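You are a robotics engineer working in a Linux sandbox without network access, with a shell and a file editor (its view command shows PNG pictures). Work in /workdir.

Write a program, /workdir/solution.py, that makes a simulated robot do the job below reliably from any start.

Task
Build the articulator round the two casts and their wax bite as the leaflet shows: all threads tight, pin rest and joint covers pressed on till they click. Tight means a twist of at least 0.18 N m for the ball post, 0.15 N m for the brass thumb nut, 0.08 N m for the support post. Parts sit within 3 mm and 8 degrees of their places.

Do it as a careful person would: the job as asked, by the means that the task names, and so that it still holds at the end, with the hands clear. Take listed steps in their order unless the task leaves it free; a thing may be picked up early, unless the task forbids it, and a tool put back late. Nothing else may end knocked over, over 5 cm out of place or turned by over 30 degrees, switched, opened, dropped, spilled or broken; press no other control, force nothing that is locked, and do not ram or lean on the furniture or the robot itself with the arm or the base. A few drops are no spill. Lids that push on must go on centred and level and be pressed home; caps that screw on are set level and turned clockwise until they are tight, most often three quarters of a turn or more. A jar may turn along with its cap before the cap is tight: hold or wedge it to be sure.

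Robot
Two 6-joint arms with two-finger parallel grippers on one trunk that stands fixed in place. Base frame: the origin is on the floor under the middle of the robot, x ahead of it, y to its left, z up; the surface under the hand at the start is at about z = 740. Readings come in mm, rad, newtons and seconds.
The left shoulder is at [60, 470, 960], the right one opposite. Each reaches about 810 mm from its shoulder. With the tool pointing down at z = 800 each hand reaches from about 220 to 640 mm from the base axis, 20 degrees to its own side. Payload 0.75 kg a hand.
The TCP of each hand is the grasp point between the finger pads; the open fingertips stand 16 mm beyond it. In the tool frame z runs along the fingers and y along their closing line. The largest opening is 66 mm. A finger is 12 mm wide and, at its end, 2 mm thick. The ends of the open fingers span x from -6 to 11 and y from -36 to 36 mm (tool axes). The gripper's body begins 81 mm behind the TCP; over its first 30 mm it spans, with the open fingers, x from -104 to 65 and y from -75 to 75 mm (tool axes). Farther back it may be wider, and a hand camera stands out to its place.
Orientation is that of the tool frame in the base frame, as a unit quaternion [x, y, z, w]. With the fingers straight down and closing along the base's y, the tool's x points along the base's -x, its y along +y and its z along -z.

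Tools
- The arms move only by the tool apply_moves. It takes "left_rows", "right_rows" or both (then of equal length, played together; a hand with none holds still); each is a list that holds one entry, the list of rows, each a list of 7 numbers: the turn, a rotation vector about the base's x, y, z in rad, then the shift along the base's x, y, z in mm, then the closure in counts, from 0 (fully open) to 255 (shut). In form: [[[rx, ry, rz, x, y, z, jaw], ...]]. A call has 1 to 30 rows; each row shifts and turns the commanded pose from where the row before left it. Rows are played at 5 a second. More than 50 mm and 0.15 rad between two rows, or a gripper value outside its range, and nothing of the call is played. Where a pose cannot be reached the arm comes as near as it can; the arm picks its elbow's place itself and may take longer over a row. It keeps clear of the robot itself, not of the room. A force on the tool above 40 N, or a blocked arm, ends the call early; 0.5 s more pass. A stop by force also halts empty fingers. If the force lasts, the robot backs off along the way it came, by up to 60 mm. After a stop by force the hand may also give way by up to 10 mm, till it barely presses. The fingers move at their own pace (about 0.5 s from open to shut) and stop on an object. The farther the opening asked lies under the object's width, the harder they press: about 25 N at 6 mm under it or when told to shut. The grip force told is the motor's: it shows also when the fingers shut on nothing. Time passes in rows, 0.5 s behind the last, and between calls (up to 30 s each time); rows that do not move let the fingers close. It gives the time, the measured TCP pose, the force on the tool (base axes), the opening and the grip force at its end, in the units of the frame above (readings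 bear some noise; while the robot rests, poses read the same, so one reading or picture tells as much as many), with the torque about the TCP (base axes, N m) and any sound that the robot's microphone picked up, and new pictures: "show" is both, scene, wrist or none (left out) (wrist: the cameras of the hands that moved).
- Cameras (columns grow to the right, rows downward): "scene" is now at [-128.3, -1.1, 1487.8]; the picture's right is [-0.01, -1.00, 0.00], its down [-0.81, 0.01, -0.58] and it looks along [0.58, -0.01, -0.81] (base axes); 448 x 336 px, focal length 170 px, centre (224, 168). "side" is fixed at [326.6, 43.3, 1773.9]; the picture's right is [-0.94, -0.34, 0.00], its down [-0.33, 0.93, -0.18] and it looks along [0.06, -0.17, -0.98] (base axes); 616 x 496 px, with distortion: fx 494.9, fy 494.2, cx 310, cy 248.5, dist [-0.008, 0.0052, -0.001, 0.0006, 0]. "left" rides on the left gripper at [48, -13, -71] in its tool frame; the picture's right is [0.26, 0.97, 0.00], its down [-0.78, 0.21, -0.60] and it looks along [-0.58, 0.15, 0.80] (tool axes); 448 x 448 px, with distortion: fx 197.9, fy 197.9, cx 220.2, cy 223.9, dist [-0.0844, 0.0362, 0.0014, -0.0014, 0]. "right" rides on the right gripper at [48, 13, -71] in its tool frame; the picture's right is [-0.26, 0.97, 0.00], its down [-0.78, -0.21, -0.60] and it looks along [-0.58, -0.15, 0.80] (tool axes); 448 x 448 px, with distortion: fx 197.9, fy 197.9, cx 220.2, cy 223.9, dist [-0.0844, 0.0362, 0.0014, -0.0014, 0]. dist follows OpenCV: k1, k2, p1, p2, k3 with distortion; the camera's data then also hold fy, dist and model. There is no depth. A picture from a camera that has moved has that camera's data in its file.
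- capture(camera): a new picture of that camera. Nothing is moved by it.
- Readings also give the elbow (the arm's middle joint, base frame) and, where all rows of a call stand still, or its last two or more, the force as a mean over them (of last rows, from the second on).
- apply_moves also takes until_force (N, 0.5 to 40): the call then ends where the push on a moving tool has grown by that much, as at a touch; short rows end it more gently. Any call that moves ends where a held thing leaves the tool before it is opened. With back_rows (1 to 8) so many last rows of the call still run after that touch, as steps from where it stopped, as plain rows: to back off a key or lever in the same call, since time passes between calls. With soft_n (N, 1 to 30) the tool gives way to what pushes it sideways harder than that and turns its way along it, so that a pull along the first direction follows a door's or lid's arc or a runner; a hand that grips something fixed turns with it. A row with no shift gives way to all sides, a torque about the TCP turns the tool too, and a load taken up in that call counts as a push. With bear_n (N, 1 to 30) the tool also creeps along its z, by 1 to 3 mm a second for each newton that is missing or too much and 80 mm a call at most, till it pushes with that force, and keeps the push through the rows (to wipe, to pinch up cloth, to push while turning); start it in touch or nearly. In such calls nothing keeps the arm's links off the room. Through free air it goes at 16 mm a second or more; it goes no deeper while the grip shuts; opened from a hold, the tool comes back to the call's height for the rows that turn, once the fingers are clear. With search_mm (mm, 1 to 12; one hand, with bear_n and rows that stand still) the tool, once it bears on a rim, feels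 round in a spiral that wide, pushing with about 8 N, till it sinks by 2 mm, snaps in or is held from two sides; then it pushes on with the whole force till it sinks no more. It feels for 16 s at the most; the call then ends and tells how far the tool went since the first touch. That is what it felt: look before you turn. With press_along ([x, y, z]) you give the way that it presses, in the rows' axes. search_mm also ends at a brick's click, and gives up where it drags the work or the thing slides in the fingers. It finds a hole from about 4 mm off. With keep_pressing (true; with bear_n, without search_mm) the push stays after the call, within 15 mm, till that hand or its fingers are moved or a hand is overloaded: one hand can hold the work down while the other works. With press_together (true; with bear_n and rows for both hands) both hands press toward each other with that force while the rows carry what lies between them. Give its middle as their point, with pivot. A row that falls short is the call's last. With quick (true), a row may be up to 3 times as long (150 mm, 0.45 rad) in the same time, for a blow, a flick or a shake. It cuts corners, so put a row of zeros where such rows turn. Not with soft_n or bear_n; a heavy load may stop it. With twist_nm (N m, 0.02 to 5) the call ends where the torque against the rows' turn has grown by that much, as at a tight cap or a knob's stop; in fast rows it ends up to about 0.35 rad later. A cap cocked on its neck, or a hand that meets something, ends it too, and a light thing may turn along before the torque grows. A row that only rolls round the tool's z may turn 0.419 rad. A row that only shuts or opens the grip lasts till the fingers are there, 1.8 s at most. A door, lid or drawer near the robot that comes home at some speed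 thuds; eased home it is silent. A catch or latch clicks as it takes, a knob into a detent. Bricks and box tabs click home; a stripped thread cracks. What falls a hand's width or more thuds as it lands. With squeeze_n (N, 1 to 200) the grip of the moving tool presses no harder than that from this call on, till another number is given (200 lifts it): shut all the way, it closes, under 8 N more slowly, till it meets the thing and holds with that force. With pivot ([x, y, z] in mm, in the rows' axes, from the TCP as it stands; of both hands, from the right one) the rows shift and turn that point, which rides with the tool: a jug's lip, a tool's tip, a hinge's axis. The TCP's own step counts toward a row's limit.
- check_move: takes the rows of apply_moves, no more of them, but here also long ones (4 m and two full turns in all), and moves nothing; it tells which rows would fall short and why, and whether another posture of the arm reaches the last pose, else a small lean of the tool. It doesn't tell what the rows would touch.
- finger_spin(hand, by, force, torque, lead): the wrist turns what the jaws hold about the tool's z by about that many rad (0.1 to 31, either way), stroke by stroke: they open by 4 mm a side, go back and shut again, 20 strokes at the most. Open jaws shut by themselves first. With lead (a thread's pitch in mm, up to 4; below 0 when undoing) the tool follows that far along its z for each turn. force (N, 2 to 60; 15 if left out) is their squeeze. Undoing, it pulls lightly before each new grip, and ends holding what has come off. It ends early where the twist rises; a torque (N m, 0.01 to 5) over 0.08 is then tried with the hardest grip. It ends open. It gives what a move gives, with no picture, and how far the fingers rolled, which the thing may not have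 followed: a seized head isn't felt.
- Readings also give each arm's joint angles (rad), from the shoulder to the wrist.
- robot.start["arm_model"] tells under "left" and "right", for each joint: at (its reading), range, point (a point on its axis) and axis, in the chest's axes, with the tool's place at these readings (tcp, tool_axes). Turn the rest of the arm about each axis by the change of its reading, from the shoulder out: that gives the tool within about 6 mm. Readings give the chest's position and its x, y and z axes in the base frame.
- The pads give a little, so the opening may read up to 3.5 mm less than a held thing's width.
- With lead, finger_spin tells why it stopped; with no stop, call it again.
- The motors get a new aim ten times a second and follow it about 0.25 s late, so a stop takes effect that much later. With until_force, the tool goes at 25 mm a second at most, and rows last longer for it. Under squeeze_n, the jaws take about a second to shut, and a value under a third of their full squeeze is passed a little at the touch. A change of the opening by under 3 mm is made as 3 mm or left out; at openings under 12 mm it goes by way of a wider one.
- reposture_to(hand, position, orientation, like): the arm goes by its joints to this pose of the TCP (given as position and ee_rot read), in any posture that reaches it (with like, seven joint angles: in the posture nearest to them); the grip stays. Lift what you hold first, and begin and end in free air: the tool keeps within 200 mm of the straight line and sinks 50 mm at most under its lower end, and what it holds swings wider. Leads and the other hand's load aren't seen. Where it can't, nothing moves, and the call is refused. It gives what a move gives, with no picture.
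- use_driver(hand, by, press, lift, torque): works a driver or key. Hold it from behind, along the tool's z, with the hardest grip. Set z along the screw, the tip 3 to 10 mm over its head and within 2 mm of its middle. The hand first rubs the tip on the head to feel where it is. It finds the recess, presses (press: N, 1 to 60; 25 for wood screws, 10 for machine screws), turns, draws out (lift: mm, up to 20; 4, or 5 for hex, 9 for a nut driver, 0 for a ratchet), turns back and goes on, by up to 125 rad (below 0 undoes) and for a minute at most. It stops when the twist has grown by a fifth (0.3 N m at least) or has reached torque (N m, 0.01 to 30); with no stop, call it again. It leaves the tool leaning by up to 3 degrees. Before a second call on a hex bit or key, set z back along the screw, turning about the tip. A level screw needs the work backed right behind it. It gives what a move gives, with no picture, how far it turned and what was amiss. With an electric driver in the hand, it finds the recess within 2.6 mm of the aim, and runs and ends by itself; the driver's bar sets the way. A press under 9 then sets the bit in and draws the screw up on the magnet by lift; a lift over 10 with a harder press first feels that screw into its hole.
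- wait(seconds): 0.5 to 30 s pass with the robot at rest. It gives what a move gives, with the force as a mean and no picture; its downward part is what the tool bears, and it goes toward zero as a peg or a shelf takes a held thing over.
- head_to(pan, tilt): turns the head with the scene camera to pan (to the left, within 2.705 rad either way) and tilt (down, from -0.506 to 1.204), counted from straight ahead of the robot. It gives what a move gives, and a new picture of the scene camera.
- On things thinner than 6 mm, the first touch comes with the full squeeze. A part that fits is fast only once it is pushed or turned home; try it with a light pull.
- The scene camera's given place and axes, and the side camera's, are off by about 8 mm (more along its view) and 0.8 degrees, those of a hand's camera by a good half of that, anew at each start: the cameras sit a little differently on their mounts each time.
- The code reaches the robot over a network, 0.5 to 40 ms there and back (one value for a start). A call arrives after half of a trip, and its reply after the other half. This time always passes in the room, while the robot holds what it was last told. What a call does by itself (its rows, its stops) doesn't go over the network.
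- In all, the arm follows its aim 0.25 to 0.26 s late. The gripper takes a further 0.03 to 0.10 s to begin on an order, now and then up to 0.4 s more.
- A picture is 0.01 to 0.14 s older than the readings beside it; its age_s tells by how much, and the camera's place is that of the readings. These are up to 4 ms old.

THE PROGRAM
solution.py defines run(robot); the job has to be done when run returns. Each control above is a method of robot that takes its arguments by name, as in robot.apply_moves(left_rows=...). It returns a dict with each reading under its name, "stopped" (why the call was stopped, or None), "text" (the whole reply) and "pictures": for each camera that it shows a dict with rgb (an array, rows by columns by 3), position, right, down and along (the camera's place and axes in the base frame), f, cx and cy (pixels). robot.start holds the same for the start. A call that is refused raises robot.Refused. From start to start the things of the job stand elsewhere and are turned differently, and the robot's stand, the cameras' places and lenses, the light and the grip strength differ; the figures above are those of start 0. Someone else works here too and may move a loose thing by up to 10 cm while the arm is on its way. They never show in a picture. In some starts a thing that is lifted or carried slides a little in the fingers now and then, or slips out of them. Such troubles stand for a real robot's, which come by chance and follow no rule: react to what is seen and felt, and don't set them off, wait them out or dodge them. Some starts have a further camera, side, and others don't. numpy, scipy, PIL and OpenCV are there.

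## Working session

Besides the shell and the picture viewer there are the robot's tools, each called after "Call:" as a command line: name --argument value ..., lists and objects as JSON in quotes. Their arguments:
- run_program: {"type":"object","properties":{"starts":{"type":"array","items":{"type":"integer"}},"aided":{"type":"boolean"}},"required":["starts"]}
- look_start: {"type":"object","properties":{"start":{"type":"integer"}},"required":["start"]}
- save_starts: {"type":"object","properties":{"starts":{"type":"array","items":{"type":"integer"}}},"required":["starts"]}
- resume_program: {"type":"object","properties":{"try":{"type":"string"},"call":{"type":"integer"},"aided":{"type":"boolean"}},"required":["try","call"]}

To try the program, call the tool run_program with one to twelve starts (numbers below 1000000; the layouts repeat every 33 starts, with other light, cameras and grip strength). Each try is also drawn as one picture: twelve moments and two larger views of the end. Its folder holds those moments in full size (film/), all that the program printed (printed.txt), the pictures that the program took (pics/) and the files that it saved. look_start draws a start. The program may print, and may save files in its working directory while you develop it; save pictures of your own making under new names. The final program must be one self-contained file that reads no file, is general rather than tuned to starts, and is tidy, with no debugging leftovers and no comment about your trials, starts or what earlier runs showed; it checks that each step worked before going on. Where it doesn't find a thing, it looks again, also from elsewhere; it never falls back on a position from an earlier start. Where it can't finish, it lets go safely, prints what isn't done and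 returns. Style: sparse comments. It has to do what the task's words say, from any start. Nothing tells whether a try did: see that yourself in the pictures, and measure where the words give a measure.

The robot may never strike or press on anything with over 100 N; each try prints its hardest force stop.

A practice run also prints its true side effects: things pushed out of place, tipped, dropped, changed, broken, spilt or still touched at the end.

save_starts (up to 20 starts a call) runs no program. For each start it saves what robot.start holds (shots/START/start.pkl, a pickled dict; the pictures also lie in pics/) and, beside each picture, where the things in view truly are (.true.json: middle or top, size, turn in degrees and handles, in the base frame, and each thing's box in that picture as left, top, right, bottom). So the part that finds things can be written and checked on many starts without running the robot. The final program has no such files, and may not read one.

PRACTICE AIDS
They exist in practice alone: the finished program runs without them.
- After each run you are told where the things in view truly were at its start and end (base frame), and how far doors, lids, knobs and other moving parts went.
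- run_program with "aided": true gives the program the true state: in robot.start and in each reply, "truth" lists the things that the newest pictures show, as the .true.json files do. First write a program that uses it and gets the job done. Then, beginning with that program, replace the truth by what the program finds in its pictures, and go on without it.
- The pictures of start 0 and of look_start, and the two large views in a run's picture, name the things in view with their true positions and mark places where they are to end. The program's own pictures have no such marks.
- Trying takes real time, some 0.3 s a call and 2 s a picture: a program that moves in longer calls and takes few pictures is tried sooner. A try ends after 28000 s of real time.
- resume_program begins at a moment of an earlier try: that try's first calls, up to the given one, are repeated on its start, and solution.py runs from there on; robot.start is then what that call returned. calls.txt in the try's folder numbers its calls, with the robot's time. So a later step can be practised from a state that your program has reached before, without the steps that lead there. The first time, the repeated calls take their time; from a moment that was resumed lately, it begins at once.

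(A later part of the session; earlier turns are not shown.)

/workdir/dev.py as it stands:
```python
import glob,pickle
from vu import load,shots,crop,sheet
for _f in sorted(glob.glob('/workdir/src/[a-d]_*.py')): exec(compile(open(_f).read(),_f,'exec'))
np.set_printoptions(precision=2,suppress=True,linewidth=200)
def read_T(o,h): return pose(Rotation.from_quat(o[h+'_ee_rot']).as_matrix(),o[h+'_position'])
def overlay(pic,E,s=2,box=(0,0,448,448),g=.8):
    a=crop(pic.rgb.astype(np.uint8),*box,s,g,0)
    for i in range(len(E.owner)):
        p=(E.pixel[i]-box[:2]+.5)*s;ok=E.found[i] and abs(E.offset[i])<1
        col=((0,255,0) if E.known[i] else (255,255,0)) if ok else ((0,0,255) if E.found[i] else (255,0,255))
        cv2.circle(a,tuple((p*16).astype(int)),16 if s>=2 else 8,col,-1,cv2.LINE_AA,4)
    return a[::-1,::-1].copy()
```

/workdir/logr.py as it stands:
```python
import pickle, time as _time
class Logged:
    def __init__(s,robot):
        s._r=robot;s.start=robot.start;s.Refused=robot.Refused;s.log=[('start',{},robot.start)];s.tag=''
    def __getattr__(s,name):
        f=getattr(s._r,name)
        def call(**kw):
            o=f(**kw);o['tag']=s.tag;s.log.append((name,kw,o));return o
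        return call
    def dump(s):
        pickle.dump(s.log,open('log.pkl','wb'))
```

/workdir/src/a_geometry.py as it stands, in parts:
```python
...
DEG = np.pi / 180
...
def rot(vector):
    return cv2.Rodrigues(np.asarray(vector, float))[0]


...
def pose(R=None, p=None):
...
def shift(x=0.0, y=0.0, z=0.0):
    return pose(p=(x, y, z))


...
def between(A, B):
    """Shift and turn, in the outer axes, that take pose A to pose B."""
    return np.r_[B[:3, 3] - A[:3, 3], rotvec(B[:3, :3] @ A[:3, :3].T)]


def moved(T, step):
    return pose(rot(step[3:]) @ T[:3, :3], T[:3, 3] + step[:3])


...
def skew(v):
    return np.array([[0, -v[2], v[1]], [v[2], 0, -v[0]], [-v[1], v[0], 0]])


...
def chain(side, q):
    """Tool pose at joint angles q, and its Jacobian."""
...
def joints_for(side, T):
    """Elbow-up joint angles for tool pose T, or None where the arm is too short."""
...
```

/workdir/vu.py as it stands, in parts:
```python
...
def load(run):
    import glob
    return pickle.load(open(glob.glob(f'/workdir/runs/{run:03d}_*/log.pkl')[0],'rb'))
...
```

View /workdir/v/a.png

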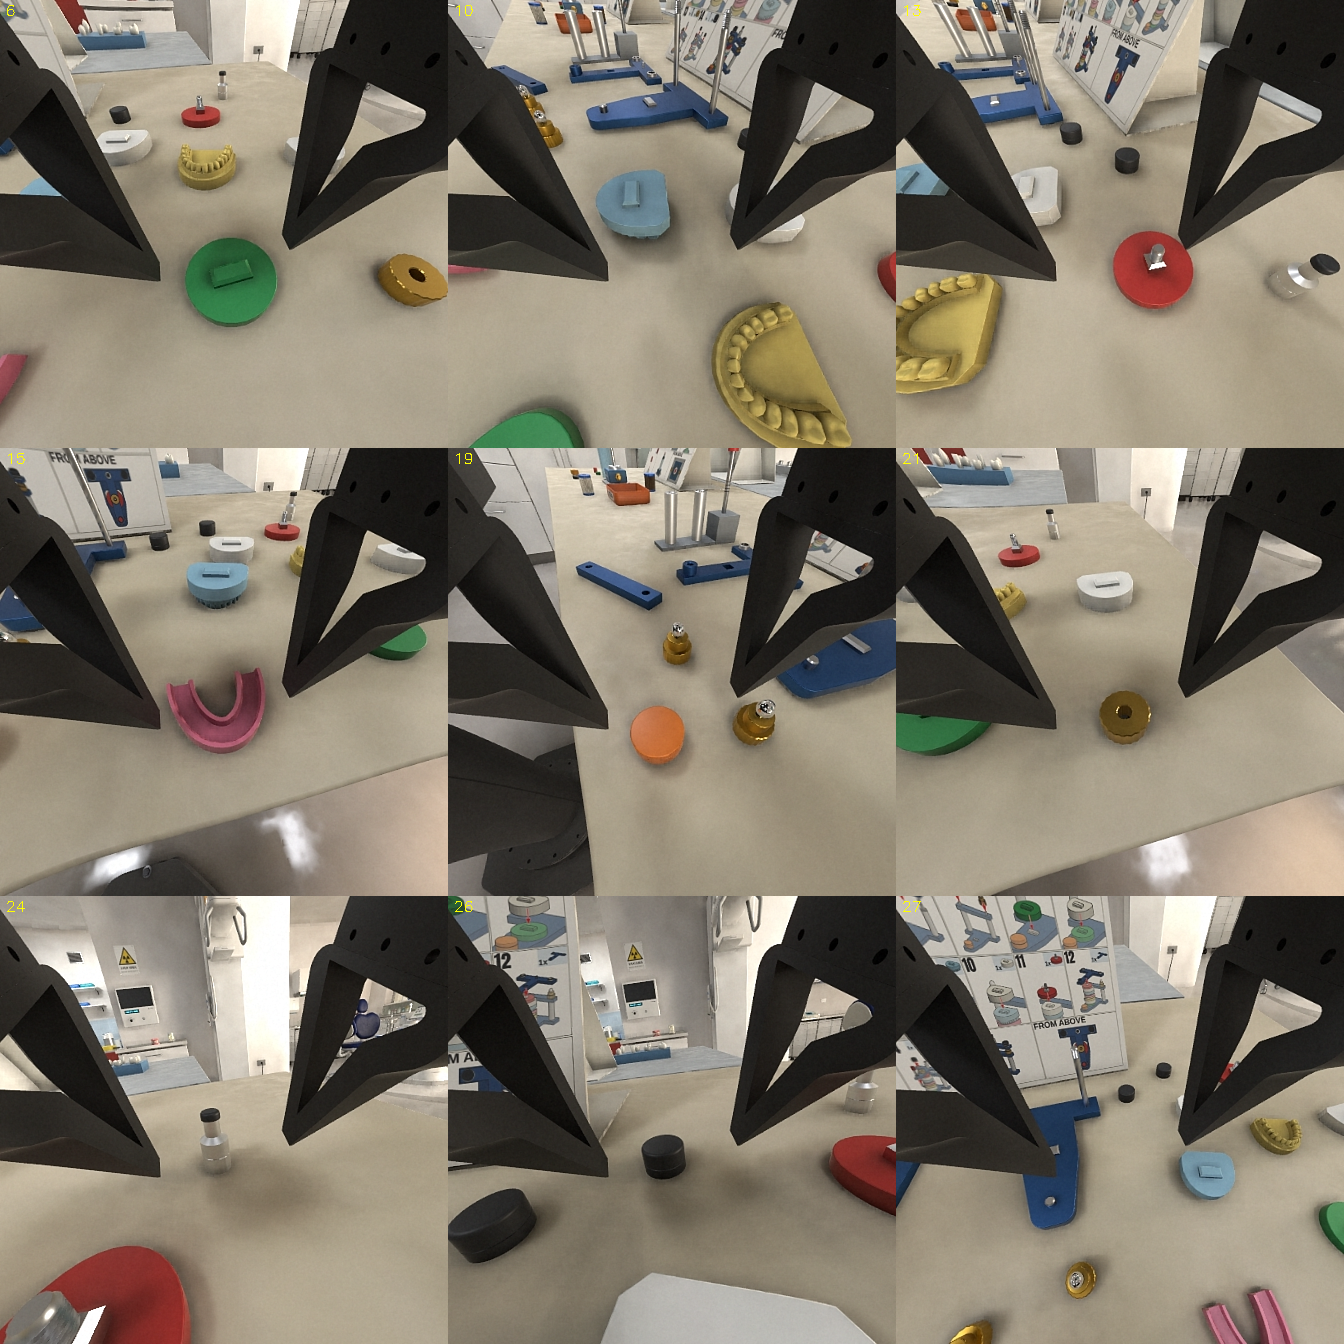

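View /workdir/v/b.png

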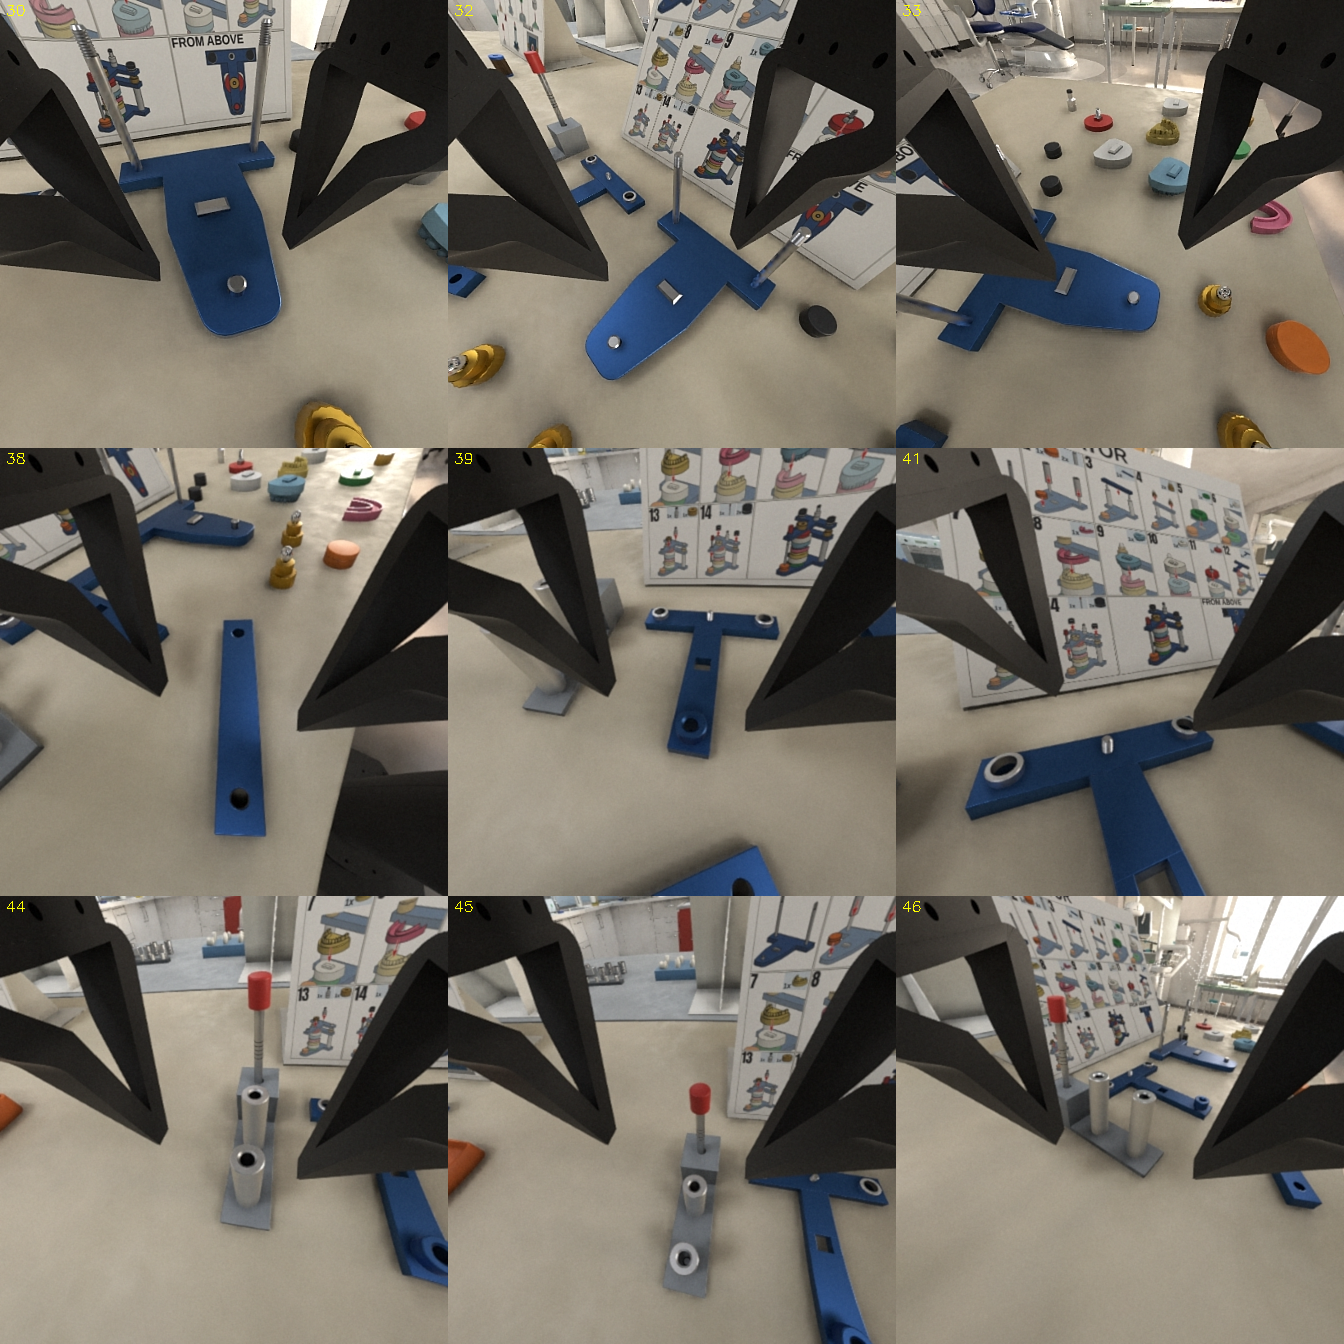

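```bash
cd /workdir; cat > errfit.py <<'EOF'
from dev import *
DELTA,B,views=pickle.load(open('ba5.pkl','rb'))
SG={'left':np.array([-1,1,1,-1,1,-1.]),'right':np.ones(6)}
def read_q(o,h): return np.array(o[h+'_joint angles'])[[0,1,3,4,5,6]]*SG[h]
pickle.dump([dict(h=v['h'],i=v['i'],T=v['T'],Tt=v['C']@inv(v['Xc']),q=read_q(v['read'],v['h']),F=np.r_[v['read'][v['h']+'_ft_force'],v['read'][v['h']+'_ft_torque']]) for v in views],open('err5.pkl','wb'))
EOF
python3 errfit.py; cat > errfit2.py <<'EOF'
from dev import *
V=pickle.load(open('err5.pkl','rb'))
def grav(q):
    a=q[1]+np.arctan2(59.55,300);b=q[1]+q[2]-np.pi/2
    T,J=chain('right',q);
    return np.array([np.sin(a),np.cos(b),J[2,4]/200,J[2,3]/200])
for h in ('right','left'):
    W=[v for v in V if v['h']==h]
    for name in ('joint','joint+tool','joint+tool+base','joint+flex','joint+tool+flex'):
        A=[];b=[]
        for v in W:
            q=joints_for(h,v['T']);T,J=chain(h,q);e=between(v['T'],v['Tt']);R=T[:3,:3];cols=[J]
            if 'tool' in name:cols.append(np.block([[R,0*R],[0*R,R]]))
            if 'base' in name:cols.append(np.block([[np.eye(3),-skew(T[:3,3]-SHOULDER[h])],[0*R,np.eye(3)]]))
            if 'flex' in name:
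                g=grav(q);cols.append(np.c_[J[:,1]*g[0],J[:,1]*g[1],J[:,2]*g[1],J[:,4]*g[2],J[:,3]*g[3]])
            A.append(np.hstack(cols));b.append(e)
        w=np.tile([1,1,1,170,170,170],len(W));A=np.vstack(A);b=np.concatenate(b)
        x=np.linalg.solve((A*w[:,None]).T@(A*w[:,None])+np.diag(np.where(np.abs(A).max(0)>1.01,100,0.01)),(A*w[:,None]).T@(b*w));r=(b-A@x).reshape(-1,6)*[1,1,1,57.3,57.3,57.3]
        print(h,name,r.std(0),x[:6]*1000,np.round(x[6:],4))
        if name=='joint+tool+flex':
            for v,x,e in zip(W,r,b.reshape(-1,6)):print(v['i'],joints_for(h,v['T']),e*[1,1,1,57.3,57.3,57.3],x)
EOF
python3 errfit2.py
```

```text
right joint [1.4  2.91 0.92 0.14 0.21 0.11] [ 12.33 -20.06  36.8  -18.9  -60.28  -1.98] []
right joint+tool [1.37 2.7  0.88 0.16 0.24 0.09] [ 11.24 -15.46  32.74 -17.31 -60.08  -1.98] [ 1.4  -0.07 -1.27  0.   -0.   -0.  ]
right joint+tool+base [0.5  0.46 0.37 0.12 0.19 0.1 ] [  2.76   5.59  -0.55 -16.46 -48.82  -4.96] [-0.17  0.22  1.27 -0.   -0.   -0.01 -9.44 -0.23  3.36 -0.   -0.    0.  ]
right joint+flex [0.87 2.97 0.7  0.19 0.25 0.11] [ 12.44 -18.19  23.72 -19.17 -63.2   -1.79] [ 0.01 -0.02  0.02  0.01 -0.02]
right joint+tool+flex [1.03 2.71 0.73 0.19 0.26 0.12] [ 11.35  -3.99  18.19 -18.41 -65.75  -1.59] [ 1.2   0.25 -2.62  0.   -0.   -0.    0.01 -0.02  0.02  0.02 -0.  ]
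0 [0.63 0.4  1.43 0.   1.34 0.63] [-1.35  5.61 -0.01  0.47 -2.81  1.16] [-0.97  2.8   1.02 -0.08 -0.1   0.06]
6 [ 0.16  0.28  2.23 -0.    0.64  0.16] [-0.07  0.31  1.02 -0.24 -2.78  1.68] [ 0.41 -1.52  0.29  0.03  0.03 -0.01]
7 [ 0.15  0.28  2.24 -0.    0.63 -1.24] [-0.28 -0.05  1.24 -0.31 -2.55  1.47] [-0.57 -0.47  0.47 -0.21  0.21 -0.23]
8 [0.15 0.28 2.24 0.   0.63 1.54] [-0.21 -0.24  0.97 -0.37 -2.71  1.64] [-1.   -2.97  0.24 -0.   -0.07 -0.05]
9 [ 0.26  0.5   1.8  -0.01  0.85  0.27] [ 0.16  1.31  0.42 -0.15 -2.8   1.5 ] [ 0.83 -1.19  0.07  0.01 -0.06 -0.06]
10 [ 0.26  0.51  1.79 -0.    0.86 -1.12] [ 0.05  1.22  0.43 -0.22 -2.67  1.57] [-0.01  0.15  0.13 -0.23  0.02  0.03]
11 [ 0.26  0.51  1.78 -0.    0.87  1.65] [ 0.07  0.9   0.28 -0.2  -2.94  1.67] [-0.5  -2.5   0.02  0.06 -0.38  0.13]
12 [ 0.06  0.82  1.16 -0.    1.18  0.06] [ 0.36 -0.02  0.69 -0.77 -2.79  1.25] [-1.16 -3.1   0.7   0.11 -0.23 -0.01]
13 [ 0.06  0.84  1.12  0.    1.2  -1.33] [ 0.61 -0.6   0.39 -0.83 -2.76  1.15] [-1.77 -2.29  0.45 -0.12 -0.26 -0.08]
14 [0.06 0.84 1.12 0.   1.2  1.44] [ 0.72 -0.94  0.54 -1.07 -2.97  1.35] [-2.17 -4.97  0.63 -0.09 -0.6   0.13]
15 [0.61 0.36 2.16 0.   0.66 0.61] [-0.18  3.42  0.17  0.79 -2.58  1.51] [ 1.04  1.36 -0.48 -0.1   0.01 -0.19]
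16 [ 0.61  0.35  2.17  0.    0.66 -0.79] [-2.17  4.41  0.1   0.78 -2.47  1.59] [-1.68  3.79 -0.54 -0.31  0.07 -0.09]
17 [ 0.62  0.34  2.17 -0.01  0.66  2.01] [-2.    3.44 -0.27  0.74 -2.67  1.67] [-1.97  0.37 -0.85 -0.1  -0.27 -0.03]
18 [ 0.85  0.53  1.7  -0.    0.93  0.86] [-3.19  5.6  -1.15  1.12 -2.44  1.57] [-1.24  3.08 -1.31 -0.14 -0.06  0.08]
19 [ 0.86  0.54  1.69 -0.    0.93 -0.53] [-3.28  6.31 -0.96  1.25 -2.37  1.39] [-2.06  5.17 -1.13 -0.2  -0.04 -0.09]
20 [0.86 0.54 1.68 0.   0.93 2.25] [-3.32  6.01 -0.82  1.1  -2.49  1.6 ] [-2.61  2.54 -0.95 -0.07 -0.28  0.12]
21 [-0.2   0.24  2.33 -0.01  0.59 -0.2 ] [-0.43 -2.62  1.29 -0.99 -2.48  1.83] [-0.57 -3.93  0.5   0.13  0.12  0.09]
22 [-0.21  0.24  2.33  0.    0.59 -1.61] [-0.81 -3.57  1.5  -1.14 -2.39  1.46] [-1.64 -3.38  0.73 -0.14  0.13 -0.25]
24 [-0.04  0.85  1.28  0.04  0.52 -0.07] [-0.85  0.13  6.02 -1.65 -2.25  1.24] [-1.68 -4.57  1.78 -0.39  0.76  0.04]
25 [-0.04  0.85  1.47  0.41  0.08 -0.45] [-1.22 -2.47  5.92 -1.79 -3.3   0.41] [ 1.04 -3.26  0.29  0.49 -0.49  0.26]
26 [ 0.24  0.79  1.42 -0.08  0.45  0.14] [-1.26  3.23  5.43 -0.5  -2.8   1.52] [-0.12 -3.27  0.97 -0.48  0.36 -0.17]
27 [0.6  0.49 1.43 0.01 1.25 0.59] [-0.86  4.64 -0.34  0.37 -2.92  1.21] [-0.29  1.79  0.34 -0.11 -0.22  0.04]
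28 [0.71 0.64 1.18 0.01 1.36 0.7 ] [-1.67  5.77 -0.96  0.56 -2.87  1.1 ] [-1.35  1.94 -0.34 -0.13 -0.26  0.05]
29 [0.71 0.75 1.25 0.01 1.17 0.71] [-1.59  5.71 -0.51  0.71 -2.73  1.25] [-0.72  2.02 -0.36 -0.05 -0.16  0.02]
30 [0.67 0.89 1.06 0.01 1.22 0.67] [-1.77  4.95 -1.31  0.57 -2.73  1.28] [-1.46  0.65 -1.15 -0.04 -0.14  0.09]
31 [0.67 0.83 0.97 0.01 1.41 0.67] [-1.1   5.82 -1.64  0.56 -2.72  1.08] [-1.33  1.32 -1.    0.01 -0.15  0.02]
32 [ 0.62  0.94  0.69 -0.01  1.55 -0.43] [-0.97  5.48 -0.81  0.53 -2.77  0.9 ] [-3.03  0.91 -0.45 -0.03 -0.17 -0.02]
33 [0.67 0.79 1.02 0.02 1.37 1.71] [-0.61  5.64 -0.84  0.36 -2.76  1.2 ] [-1.54  0.42 -0.24 -0.12 -0.28  0.18]
34 [ 0.64  0.69  1.18 -0.05  0.99  0.14] [-1.94  6.72  2.67  0.4  -2.77  1.28] [-0.87  2.    0.58 -0.45  0.13 -0.05]
35 [ 0.88  0.51  1.67 -0.36  0.82  1.11] [-4.61  9.15  1.02  1.18 -1.86  2.31] [ 0.52  2.96 -0.04 -0.49 -0.18 -0.2 ]
left joint [1.33 1.65 0.83 0.24 0.18 0.19] [-23.2   24.17 -41.05  94.05  52.26  29.9 ] []
left joint+tool [0.91 1.49 1.02 0.22 0.21 0.18] [-20.3   16.86 -33.18  94.52  48.07  16.26] [-0.11 -2.    1.7  -0.    0.01  0.02]
left joint+tool+base [0.51 0.58 0.77 0.22 0.2  0.13] [-12.73  -2.57   0.03  86.77  31.87  15.15] [ 0.55 -0.56  1.56  0.   -0.    0.02  6.86 -2.93  4.43  0.01  0.   -0.01]
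left joint+flex [0.88 0.96 0.78 0.26 0.22 0.22] [-22.83 -23.32  45.    93.18  57.52  30.69] [ 0.    0.05 -0.1   0.01 -0.01]
left joint+tool+flex [0.73 0.96 0.83 0.22 0.22 0.2 ] [-22.18 -34.38  52.51  91.89  54.41  15.93] [ 0.17 -0.11  2.39 -0.    0.    0.02  0.01  0.05 -0.1  -0.   -0.01]
36 [-0.87  0.66  1.09 -0.01  1.39 -0.87] [ 3.82  4.74 -0.89  4.9  -2.74 -4.12] [-0.94  0.87 -0.4   0.08 -0.1  -0.04]
37 [-0.92  0.68  1.45 -0.01  1.03 -0.92] [ 4.04  5.37 -1.13  4.42 -2.3  -5.91] [ 1.03  1.52  0.3  -0.09 -0.27  0.  ]
38 [-0.92  0.68  1.46 -0.03  1.04  0.31] [ 3.89  5.1  -1.79  4.39 -2.1  -5.87] [ 1.03  0.73 -0.19 -0.18  0.26  0.13]
39 [-0.81  0.9   0.96 -0.01  1.28 -0.8 ] [ 3.56  4.23 -2.74  4.99 -2.69 -4.57] [ 0.83 -0.01 -0.61 -0.   -0.5   0.04]
40 [-0.74  0.91  0.99  0.07  0.93 -0.24] [ 1.63  0.56 -2.6   5.37 -1.99 -4.62] [ 0.57 -0.15  0.47 -0.37  0.24 -0.21]
41 [-0.7   0.93  1.02  0.1   0.68 -0.24] [ 0.23 -3.95 -4.86  6.61 -2.09 -4.28] [ 0.72 -1.42 -0.72  0.54  0.06  0.1 ]
42 [-0.71  0.63  1.24  0.06  0.95 -0.21] [ 2.08  0.32 -2.89  5.76 -2.03 -4.56] [-0.85 -0.3  -1.4  -0.    0.12 -0.19]
43 [-0.63  0.53  1.38 -0.    1.25 -0.62] [ 3.79  4.66  0.57  5.33 -1.12 -4.99] [-0.72 -0.14  0.31  0.1   0.12 -0.13]
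44 [-0.6   0.61  1.37 -0.01  1.16 -0.59] [ 2.9   3.89  1.09  5.4  -0.77 -5.2 ] [-0.37 -0.67  1.84  0.16  0.16  0.02]
45 [-0.55  0.69  1.01 -0.01  1.43 -0.55] [ 3.48  3.49  0.18  5.55 -0.88 -4.  ] [ 0.57 -1.86  0.86  0.01  0.19 -0.15]
46 [-0.39  0.32  1.89 -0.35  0.72  0.9 ] [-4.02  0.88 -4.33  4.74 -0.25 -6.51] [ 0.1   0.66 -0.12  0.07 -0.02  0.53]
```

```bash
cd /workdir; cat > ctl0.py <<'EOF'
from dev import *
SG={'left':np.array([-1,1,1,-1,1,-1.]),'right':np.ones(6)}
def read_q(o,h): return np.array(o[h+'_joint angles'])[[0,1,3,4,5,6]]*SG[h]
log=load(5);prev={}
np.set_printoptions(precision=2,suppress=True,linewidth=220)
for n,kw,o in log:
    if 'cmd' not in o:continue
    h='left' if 'left_rows' in kw else 'right'
    qc=joints_for(h,o['cmd']);q=joints_for(h,read_T(o,h));T,J=chain(h,q);F=np.r_[np.array(o[h+'_ft_force'])/1000,o[h+'_ft_torque']];tau=J.T@F
    d=q-prev.get(h,q);prev[h]=q
    if o['tag']!='deadband' or 25<o['time']<50:print(o['tag'][:4],h[0],q,'e',((q-qc)*1000).round(0),'d',np.sign((d*1000/3).round()).astype(int),'tau',tau,round(o['time'],1))
EOF
python3 ctl0.py
```

```text
 l [-0.53 -0.04  1.82 -0.01  1.38 -0.53] e [ -3.  17. -20.  -9.  18.   1.] d [0 0 0 0 0 0] tau [ 0.02 -0.08 -2.86  0.03 -1.71  0.01] 1.9
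dead r [0.63 0.41 1.42 0.   1.35 0.63] e [ 4. 42. -6.  2.  7.  5.] d [-1  0  1  0 -1 -1] tau [ 0.11 -0.23 -2.86  0.13 -1.96  0.03] 25.1
dead r [0.62 0.41 1.44 0.   1.34 0.62] e [ 3. 42. -4.  2.  5.  4.] d [-1 -1  1  0 -1 -1] tau [ 0.07 -0.23 -3.13  0.1  -2.14  0.05] 25.8
dead r [0.62 0.4  1.44 0.   1.34 0.62] e [ 3. 41. -5.  3.  5.  4.] d [-1 -1  1  0 -1 -1] tau [-0.07 -0.02 -2.85  0.05 -2.05  0.03] 26.5
dead r [0.61 0.39 1.46 0.   1.34 0.61] e [ 5. 41. -1.  1.  4.  5.] d [-1 -1  1 -1 -1 -1] tau [ 0.1  -0.28 -2.96  0.07 -1.98  0.02] 27.2
dead r [0.61 0.39 1.46 0.   1.33 0.61] e [ 4. 39. -1.  1.  5.  4.] d [-1 -1  1  0  0 -1] tau [-0.11 -0.35 -2.85  0.02 -1.87  0.06] 27.9
dead r [0.61 0.39 1.46 0.   1.33 0.61] e [-2. 33.  8.  1.  2. -2.] d [0 0 0 0 0 0] tau [ 0.    1.23  0.49  0.05 -0.33 -0.  ] 28.6
dead r [0.61 0.39 1.46 0.   1.33 0.61] e [-4. 27. 14.  3. -2. -5.] d [ 1  0 -1  1  0  1] tau [-0.23  1.52  2.17 -0.05  0.77  0.01] 29.3
dead r [0.62 0.39 1.45 0.   1.34 0.62] e [-2. 21. 12.  2. -1. -0.] d [ 1  0 -1 -1  1  1] tau [-0.28  1.57  2.54 -0.13  1.04 -0.02] 30.0
dead r [0.62 0.39 1.44 0.   1.34 0.62] e [-3. 17.  9.  2.  1. -1.] d [ 1  0 -1  0  1  1] tau [ 0.04  1.32  2.68  0.05  1.26 -0.  ] 30.7
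dead r [0.63 0.39 1.44 0.   1.34 0.63] e [-4. 10. 16.  2. -3. -3.] d [ 1  0 -1  0  0  1] tau [-0.36  0.97  2.82 -0.09  1.5  -0.01] 31.4
dead r [0.63 0.39 1.42 0.   1.35 0.63] e [-4. 12. 10.  2.  1. -2.] d [ 0  0 -1  0  1  0] tau [-0.39  1.34  3.12 -0.12  1.61 -0.03] 32.1
dead r [0.63 0.39 1.42 0.   1.36 0.63] e [-2. 15. 16.  1. -2. -0.] d [0 0 0 0 1 1] tau [-0.25  1.36  2.77 -0.08  1.33 -0.  ] 32.9
dead r [0.63 0.39 1.42 0.   1.37 0.63] e [-2. 17. 17.  1. -5. -0.] d [ 0  0 -1  0  1  0] tau [-0.32  1.18  2.42 -0.11  1.1  -0.03] 33.5
dead r [0.63 0.39 1.41 0.   1.37 0.63] e [-2. 17. 18.  1. -6. -0.] d [ 0 -1 -1  0  1  0] tau [ 0.25  1.24  2.33  0.12  1.03 -0.05] 34.2
dead r [0.63 0.39 1.4  0.   1.39 0.63] e [-2. 20. 16.  2. -4. -0.] d [ 0  0 -1  0  1  0] tau [-0.26  1.13  2.12 -0.05  0.93  0.01] 35.0
dead r [0.63 0.39 1.4  0.   1.38 0.63] e [-2. 18. 10.  1.  4.  0.] d [ 0  0  0  0 -1  0] tau [-0.09  0.41  0.47  0.01  0.28 -0.01] 35.6
dead r [0.63 0.39 1.4  0.   1.38 0.63] e [-2. 17.  1.  2.  5. -1.] d [ 0  0 -1  0 -1  0] tau [ 0.08 -0.95 -1.18  0.07 -0.31 -0.  ] 36.4
dead r [0.63 0.39 1.4  0.   1.37 0.63] e [-2. 14. -4.  2.  6. -0.] d [ 0  0  1  0 -1  0] tau [ 0.04 -1.22 -1.    0.11 -0.02  0.01] 37.1
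dead r [0.63 0.39 1.41 0.   1.36 0.63] e [-1. 12. -7.  1.  7.  1.] d [ 0  0  1  0 -1  0] tau [-0.26 -1.35 -1.81 -0.05 -0.58  0.02] 37.8
dead r [0.63 0.39 1.42 0.   1.35 0.63] e [-1. 10. -4.  1.  6.  0.] d [ 0  0  1  0 -1  0] tau [-0.13 -1.15 -1.75  0.01 -0.64  0.04] 38.5
dead r [0.63 0.39 1.42 0.   1.34 0.63] e [-1.  9. -8.  0.  6.  1.] d [ 0  1  1  0 -1  0] tau [-0.23 -1.61 -1.72 -0.05 -0.41 -0.02] 39.2
dead r [0.63 0.39 1.43 0.   1.33 0.63] e [-2.  6. -4.  2.  7.  0.] d [ 0  0  1  0 -1  0] tau [-0.18 -1.05 -1.25  0.   -0.31  0.03] 39.9
dead r [ 0.63  0.39  1.43 -0.    1.33  0.63] e [-1.  8. -8. -0.  9.  1.] d [ 0  1  1 -1 -1  0] tau [ 0.03 -1.12 -1.44  0.1  -0.42  0.03] 40.6
dead r [0.63 0.39 1.44 0.   1.32 0.63] e [-0.  8. -8.  0.  8.  1.] d [ 0  1  1  0 -1  0] tau [ 0.09 -1.42 -1.41  0.13 -0.25  0.01] 41.3
dead r [0.63 0.39 1.45 0.   1.31 0.63] e [-0.  5. -5.  0.  7.  1.] d [ 0  0  1  0 -1  0] tau [ 0.12 -1.62 -1.52  0.14 -0.25 -0.  ] 42.0
dead r [0.63 0.39 1.45 0.   1.31 0.63] e [-1.  8.  2.  0. -3.  1.] d [0 0 1 0 0 0] tau [ 0.08 -0.53 -0.43  0.11 -0.19  0.03] 42.7
dead r [0.63 0.4  1.45 0.   1.32 0.63] e [-2. 12.  6.  3.  3. -1.] d [ 0  0 -1  1  1 -1] tau [0.18 1.16 2.48 0.13 1.2  0.01] 43.4
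dead r [0.63 0.39 1.45 0.   1.33 0.63] e [-2. 13. 12.  2.  0.  0.] d [0 0 0 0 1 0] tau [-0.28  1.24  2.65 -0.06  1.28  0.02] 44.1
dead r [0.63 0.4  1.44 0.   1.34 0.63] e [-1. 17. 12.  1.  0.  0.] d [ 0  0 -1  0  1  0] tau [-0.28  0.88  2.38 -0.1   1.24 -0.01] 44.8
dead r [0.63 0.4  1.43 0.   1.34 0.63] e [-1. 19.  9.  0. -0.  1.] d [ 0  0 -1  0  1  0] tau [-0.14  1.43  2.69  0.01  1.23  0.02] 45.5
jaw r [0.63 0.4  1.43 0.   1.34 0.63] e [-1. 19.  9.  0. -0.  1.] d [0 0 0 0 0 0] tau [0.12 1.17 1.98 0.11 0.82 0.01] 54.5
jaw r [0.63 0.4  1.43 0.   1.35 0.63] e [-2. 20.  6.  1.  6.  0.] d [ 0  0 -1  0  1  0] tau [-0.2   1.46  2.89 -0.08  1.35 -0.01] 56.2
jaw r [ 0.63  0.4   1.43 -0.    1.35  0.63] e [-1. 19.  8. -0.  3.  3.] d [ 0  0  1  0 -1  1] tau [-0.28  0.44  1.2  -0.16  0.8  -0.02] 57.9
jaw r [ 0.63  0.4   1.43 -0.    1.35  0.63] e [-0. 19.  7. -2.  5.  4.] d [ 0  0  0 -1  1  0] tau [-0.03  0.88  1.29  0.07  0.62 -0.03] 59.6
jaw r [0.63 0.39 1.43 0.   1.35 0.63] e [-0. 18.  9.  3.  3.  3.] d [ 0  0  1  1 -1  0] tau [ 0.06  0.55  1.31 -0.01  0.88 -0.01] 61.3
jaw r [0.63 0.39 1.43 0.   1.35 0.63] e [-0. 18.  9.  3.  3.  3.] d [0 0 0 0 0 0] tau [ 0.17  0.55  1.15 -0.02  0.74 -0.01] 63.2
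gree r [ 0.16  0.28  2.23 -0.    0.64  0.16] e [  6.   3. -10.  -3.   9.  10.] d [-1 -1  1 -1 -1 -1] tau [-0.16 -0.92 -1.36  0.01 -0.4   0.03] 65.2
gree r [ 0.15  0.28  2.24 -0.    0.63 -1.24] e [-2.  7. -3. -1.  0.  8.] d [-1  1  1  1 -1 -1] tau [-0.38 -0.97 -1.6  -0.07 -0.47  0.04] 67.7
gree r [0.15 0.28 2.24 0.   0.63 1.54] e [-1.  7. -1.  1.  2. -7.] d [0 0 1 0 1 1] tau [-0.22 -0.53 -0.77 -0.02 -0.17  0.05] 72.2
gree r [ 0.15  0.28  2.24 -0.01  0.63  0.17] e [ 2.  8. -1. -8.  2. 16.] d [ 1  0  0 -1  0 -1] tau [-0.17 -1.01 -1.67  0.04 -0.51  0.07] 74.7
cast r [ 0.26  0.5   1.8  -0.01  0.85  0.27] e [ -1.   1.  23.  -6. -11.   3.] d [ 1  1 -1  1  1  1] tau [0.12 0.81 2.76 0.02 1.4  0.  ] 75.9
cast r [ 0.26  0.51  1.79 -0.    0.86 -1.12] e [-1.  7. 14. -3. -1. 11.] d [ 0  1 -1  1  1 -1] tau [-0.06  0.49  2.48  0.06  1.37  0.05] 78.5
cast r [ 0.26  0.51  1.78 -0.    0.87  1.65] e [ 0.  7.  8. -1.  4. -9.] d [ 0  0 -1  0  1  1] tau [-0.12  0.08  1.3  -0.08  0.93 -0.02] 83.0
cast r [0.26 0.51 1.78 0.   0.87 0.27] e [-0.  7.  8.  0.  1.  7.] d [ 0  0  0  1 -1 -1] tau [-0.1   0.    0.96  0.03  0.74  0.03] 85.5
red r [ 0.06  0.82  1.16 -0.    1.18  0.06] e [  4.  -8.  42.  -1. -18.   6.] d [-1  1 -1 -1  1 -1] tau [-0.19  1.17  3.14 -0.08  2.06  0.01] 86.8
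red r [ 0.06  0.84  1.12  0.    1.2  -1.33] e [ 1. 10. 10.  1. -2.  4.] d [-1  1 -1  1  1 -1] tau [0.81 1.39 3.69 0.23 2.47 0.03] 89.3
red r [0.06 0.84 1.12 0.   1.2  1.44] e [  0.  14.   3.   4.   5. -16.] d [ 0  1 -1  1  1  1] tau [0.16 0.5  2.23 0.03 1.72 0.  ] 93.8
red r [0.06 0.84 1.12 0.   1.2  0.06] e [ 0. 12.  6.  1.  2.  6.] d [ 0 -1  1 -1 -1 -1] tau [0.05 0.9  2.68 0.06 1.8  0.04] 96.4
wax r [0.61 0.36 2.16 0.   0.66 0.61] e [-12.  41.  -6.   0.  -4. -10.] d [ 1 -1  1  0 -1  1] tau [-0.25  0.13 -2.34 -0.02 -1.3   0.04] 98.3
wax r [ 0.61  0.35  2.17  0.    0.66 -0.79] e [-5. 33. -0.  2. -2. -6.] d [ 1 -1  1  1  1 -1] tau [-0.16  0.31 -1.58  0.02 -1.02  0.05] 101.0
wax r [ 0.62  0.34  2.17 -0.01  0.66  2.01] e [-2. 30.  0. -6.  0. -1.] d [ 1 -1  0 -1  1  1] tau [-0.36 -0.04 -1.75 -0.07 -0.88  0.04] 105.5
wax r [ 0.62  0.34  2.17 -0.    0.66  0.63] e [-1. 29.  2. -2. -5.  8.] d [ 0  0  1  1 -1 -1] tau [-0.06  0.42 -0.76  0.1  -0.7   0.06] 108.1
pinr r [ 0.85  0.53  1.7  -0.    0.93  0.86] e [-7. -2. 22. -4. -4. -4.] d [ 1  1 -1 -1  1  1] tau [-0.06  0.59  2.57 -0.07  1.42 -0.03] 109.4
pinr r [ 0.86  0.54  1.69 -0.    0.93 -0.53] e [-2.  6. 14. -2. -4.  5.] d [ 1  1 -1  1  0 -1] tau [-0.22  0.21  1.54 -0.09  1.03 -0.01] 111.9
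pinr r [0.86 0.54 1.68 0.   0.93 2.25] e [ -2.  11.   7.   2.  -2. -11.] d [ 0  1 -1  1  1  1] tau [-0.01 -0.02  1.28  0.04  0.84  0.03] 116.4
pinr r [ 0.86  0.54  1.69 -0.    0.93  0.87] e [-1.  9.  9. -2. -7. 13.] d [ 0 -1  1 -1 -1 -1] tau [-0.15 -0.19  0.64  0.1   0.37  0.08] 118.9
nut r [-0.2   0.24  2.33 -0.01  0.59 -0.2 ] e [11. 10. 14. -7. -6. 15.] d [-1 -1  1 -1 -1 -1] tau [ 0.01  0.3   1.75 -0.09  1.02 -0.06] 121.2
nut r [-0.21  0.24  2.33  0.    0.59 -1.61] e [-1. 11. 11.  4. -5. -2.] d [-1  0 -1  1  0 -1] tau [0.02 0.63 1.83 0.03 0.85 0.02] 123.7
nut r [-0.21  0.24  2.32  0.    0.59  1.17] e [ -2.  10.   6.   4.  -3. -14.] d [ 0  0 -1  0  1  1] tau [-0.06  0.52  1.51 -0.11  0.67 -0.07] 128.3
nut r [-0.21  0.24  2.32  0.01  0.59 -0.21] e [-3. 10.  6.  6. -3. -2.] d [ 0  0  0  1  0 -1] tau [-0.16 -0.07  0.51 -0.05  0.46  0.02] 130.8
post r [-0.05  0.37  1.62  0.01  1.15 -0.05] e [ -3.   2.  22.   6. -12.  -1.] d [ 1  1 -1  0  1  1] tau [0.2  1.16 3.24 0.1  1.7  0.01] 132.3
post r [-0.04  0.85  1.28  0.04  0.52 -0.07] e [-6. 13. 10.  3. 12.  0.] d [ 1  1 -1  1 -1 -1] tau [-0.29  0.18  2.59 -0.13  1.72 -0.07] 133.8
post r [-0.04  0.85  1.47  0.41  0.08 -0.45] e [  -2.   18.  -28. -452.   37.  444.] d [ 0  0  1  1 -1 -1] tau [-0.69 -1.26 -1.48  0.   -0.54 -0.  ] 134.9
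post r [ 0.11  0.55  1.65  0.07  0.47 -0.11] e [ -6.  48. -17.   2.  23.  -2.] d [ 1 -1  1 -1  1  1] tau [ 0.09  0.68 -1.95  0.08 -1.33  0.04] 136.3
cove r [ 0.24  0.79  1.42 -0.08  0.45  0.14] e [ -5.   3.   7.  11.  31. -11.] d [ 1  1 -1 -1 -1  1] tau [-0.36 -0.07  2.16  0.03  1.34  0.06] 137.4
cove r [ 0.12  0.55  1.65  0.06  0.46 -0.1 ] e [  4.  47. -16.  -9.  20.  10.] d [-1 -1  1  1  1 -1] tau [ 0.72  0.42 -2.18  0.11 -1.4  -0.04] 138.5
base r [0.6  0.49 1.43 0.01 1.25 0.59] e [ -9.  11.   2.   7.  14. -16.] d [ 1 -1 -1 -1  1  1] tau [-0.09  1.03  3.3  -0.14  1.95 -0.05] 140.2
base r [0.71 0.64 1.18 0.01 1.36 0.7 ] e [-10.   9.   9.  12.  14. -14.] d [ 1  1 -1  1  1  1] tau [-0.31  1.18  3.32 -0.21  2.16 -0.02] 141.1
base r [0.71 0.75 1.25 0.01 1.17 0.71] e [ -5.  17. -22.  10.  28. -11.] d [ 1  1  1  0 -1  1] tau [ 0.22 -1.54 -1.62  0.03 -0.54 -0.05] 142.0
base r [0.67 0.89 1.06 0.01 1.22 0.67] e [ 1. 17. -4. 11. 20. -3.] d [-1  1 -1  0  1 -1] tau [ 0.82  1.9   3.92  0.25  2.55 -0.01] 142.8
base r [0.67 0.83 0.97 0.01 1.41 0.67] e [ 0. 54.  3.  9. 13. -4.] d [ 0 -1 -1 -1  1  0] tau [-0.35  2.39  1.76 -0.11  0.37 -0.02] 143.7
base r [ 0.62  0.94  0.69 -0.01  1.55 -0.43] e [  4.  23. -15.  -6.  32.   4.] d [-1  1 -1 -1  1 -1] tau [-0.11  1.69  3.33 -0.05  2.88  0.  ] 145.9
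base r [0.67 0.79 1.02 0.02 1.37 1.71] e [-12.  51. -12.  20.   8. -18.] d [ 1 -1  1  1 -1  1] tau [-0.02 -0.79 -3.47  0.06 -2.72  0.  ] 149.4
base r [ 0.64  0.69  1.18 -0.05  0.99  0.14] e [  4.  65. -38.  -4.  41.   6.] d [-1 -1  1 -1 -1 -1] tau [ 0.75 -0.53 -3.32  0.1  -2.37 -0.04] 152.3
base r [ 0.88  0.51  1.67 -0.36  0.82  1.11] e [-12.  54. -28.  25.  19. -34.] d [ 1 -1  1 -1 -1  1] tau [ 0.03 -0.2  -2.62 -0.24 -1.49  0.05] 153.6
base r [ 0.4  -0.08  1.91  0.    1.36  0.39] e [ 3. 45. -7.  4. 13. -4.] d [-1 -1  1  1  1 -1] tau [ 0.13  1.01  0.67  0.04 -0.29  0.01] 155.5
left l [-0.87  0.66  1.09 -0.01  1.39 -0.87] e [  6. -28.  33.  -7.  -7.   9.] d [-1  1 -1  1  1 -1] tau [-0.28  1.58  3.6  -0.09  2.33  0.06] 157.2
left l [-0.92  0.68  1.45 -0.01  1.03 -0.92] e [ 4.  1. 12. -6.  6.  7.] d [-1  1  1  0 -1 -1] tau [ 0.05 -0.95 -3.09 -0.   -1.83  0.03] 158.3
left l [-0.92  0.68  1.46 -0.03  1.04  0.31] e [  8.   0.  15. -27.  17.  12.] d [ 1  0  1 -1  1  1] tau [ 0.05  1.57  2.46  0.03  1.06 -0.05] 160.6
left l [-0.81  0.9   0.96 -0.01  1.28 -0.8 ] e [ -2. -35.  51.  -7. -23.   8.] d [ 1  1 -1  1  1 -1] tau [-0.19  1.94  4.24 -0.1   2.98  0.01] 162.9
left l [-0.74  0.91  0.99  0.07  0.93 -0.24] e [  4.   3.  12. -28.   6.  20.] d [ 1  1  1  1 -1  1] tau [ 0.66 -0.33 -1.23  0.15 -0.88 -0.03] 164.6
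left l [-0.7   0.93  1.02  0.1   0.68 -0.24] e [  3. -26.  21. -42.   0.  31.] d [ 1  1  1  1 -1  0] tau [-0.8  -2.56 -2.1  -0.13 -0.82 -0.03] 165.5
left l [-0.71  0.63  1.24  0.06  0.95 -0.21] e [ 11.  27.  -6. -28.   3.  24.] d [-1 -1  1 -1  1  1] tau [ 0.89 -0.64 -3.31  0.35 -2.4   0.03] 166.6
left l [-0.63  0.53  1.38 -0.    1.25 -0.62] e [ 1. 18.  4. -5. -5. 12.] d [ 1 -1  1 -1  1 -1] tau [-0.12 -0.72 -3.75  0.01 -2.7   0.01] 168.2
left l [-0.6   0.61  1.37 -0.01  1.16 -0.59] e [  3. -34.  37.  -9.  -1.   7.] d [ 1  1 -1 -1 -1  1] tau [-0.19  1.28  3.42 -0.02  2.21 -0.01] 169.1
left l [-0.55  0.69  1.01 -0.01  1.43 -0.55] e [  4. -29.  47.  -9. -24.   4.] d [ 1  1 -1  0  1  1] tau [-0.39  1.35  3.64 -0.14  2.67 -0.03] 170.0
left l [-0.39  0.32  1.89 -0.35  0.72  0.9 ] e [  7.  20. -20. -13.  51.  11.] d [ 1 -1  1 -1 -1  1] tau [ 0.06  0.48 -2.33 -0.15 -1.42  0.04] 172.1
left l [-0.52 -0.04  1.84 -0.02  1.37 -0.51] e [ 11.  12.  -2. -18.  13.  20.] d [-1 -1 -1  1  1 -1] tau [-0.11  1.14  0.88 -0.1  -0.21  0.01] 174.2
```

```bash
cd /workdir; cat > ex2.py <<'EOF'
SG={'left':np.array([-1,1,1,-1,1,-1.]),'right':np.ones(6)}
def read_T(o,h): return pose(Rotation.from_quat(o[h+'_ee_rot']).as_matrix(),o[h+'_position'])
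def down(yaw=0.,pitch=0.): return rot(Z*yaw*DEG)@rot(-Y*pitch*DEG)@rot(Y*np.pi)
def run(robot):
    robot=Logged(robot)
    try: main(robot)
    finally: robot.dump()
def main(robot):
    import os,time
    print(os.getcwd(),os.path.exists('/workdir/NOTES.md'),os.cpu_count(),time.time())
    h='right';st={}
    def play(Ts,**kw):
        rows=[]
        for T in Ts:
            d=between(st['T'],T);rows.append([*map(float,d[3:]),*map(float,d[:3]),0]);st['T']=T
        o=robot.apply_moves(right_rows=[rows],**kw);o['cmd']=st['T'];return o
    def line(T,step=40):
        d=between(st['T'],T);n=int(max(1,np.ceil(np.linalg.norm(d[:3])/step),np.ceil(np.linalg.norm(d[3:])/.14)))
        return [moved(st['T'],d*k/n) for k in range(1,n+1)]
    def wait():
        o=robot.wait(seconds=.5);o['cmd']=st['T']
    robot.reposture_to(hand='left',position=[350,350,1000],orientation=[0,1,0,0])
    robot.reposture_to(hand='right',position=[420,-140,920],orientation=[0,1,0,0]);st['T']=H=pose(down(),[420,-140,920])
    robot.tag='settle'
    for k in range(4):wait()
    for p in ([350,-400,900],[420,-140,920],[420,-140,1000],[420,-140,920],[600,-430,850],[420,-140,920]):
        play(line(pose(down(),p)))
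        for k in range(4):wait()
    q0=joints_for(h,H)
    for j,step in enumerate((2,6,5,3,3,3)):
        robot.tag=f'j{j}';q=q0.copy()
        for s in [1]*7+[-1]*14+[1]*7:
            q[j]+=s*step/1000;play([chain(h,q)[0]]*2)
    robot.tag='repeat'
    for k in range(8):
        play(line(shift(z=40)@H,20));play(line(H,10)+[H])
    robot.tag='still'
    for k in range(8):play([H])
    robot.tag='descent'
    play(line(shift(z=40)@H,20))
    for k in range(20):play([shift(z=-2)@st['T']])
    robot.tag='until'
    for k in range(3):
        play(line(shift(z=40)@H,20));o=play(line(H,5),until_force=6);print(o['stopped'])
    print(time.time())
EOF
cat src/a_geometry.py logr.py ex2.py > solution.py
```

```text
(no output)
```

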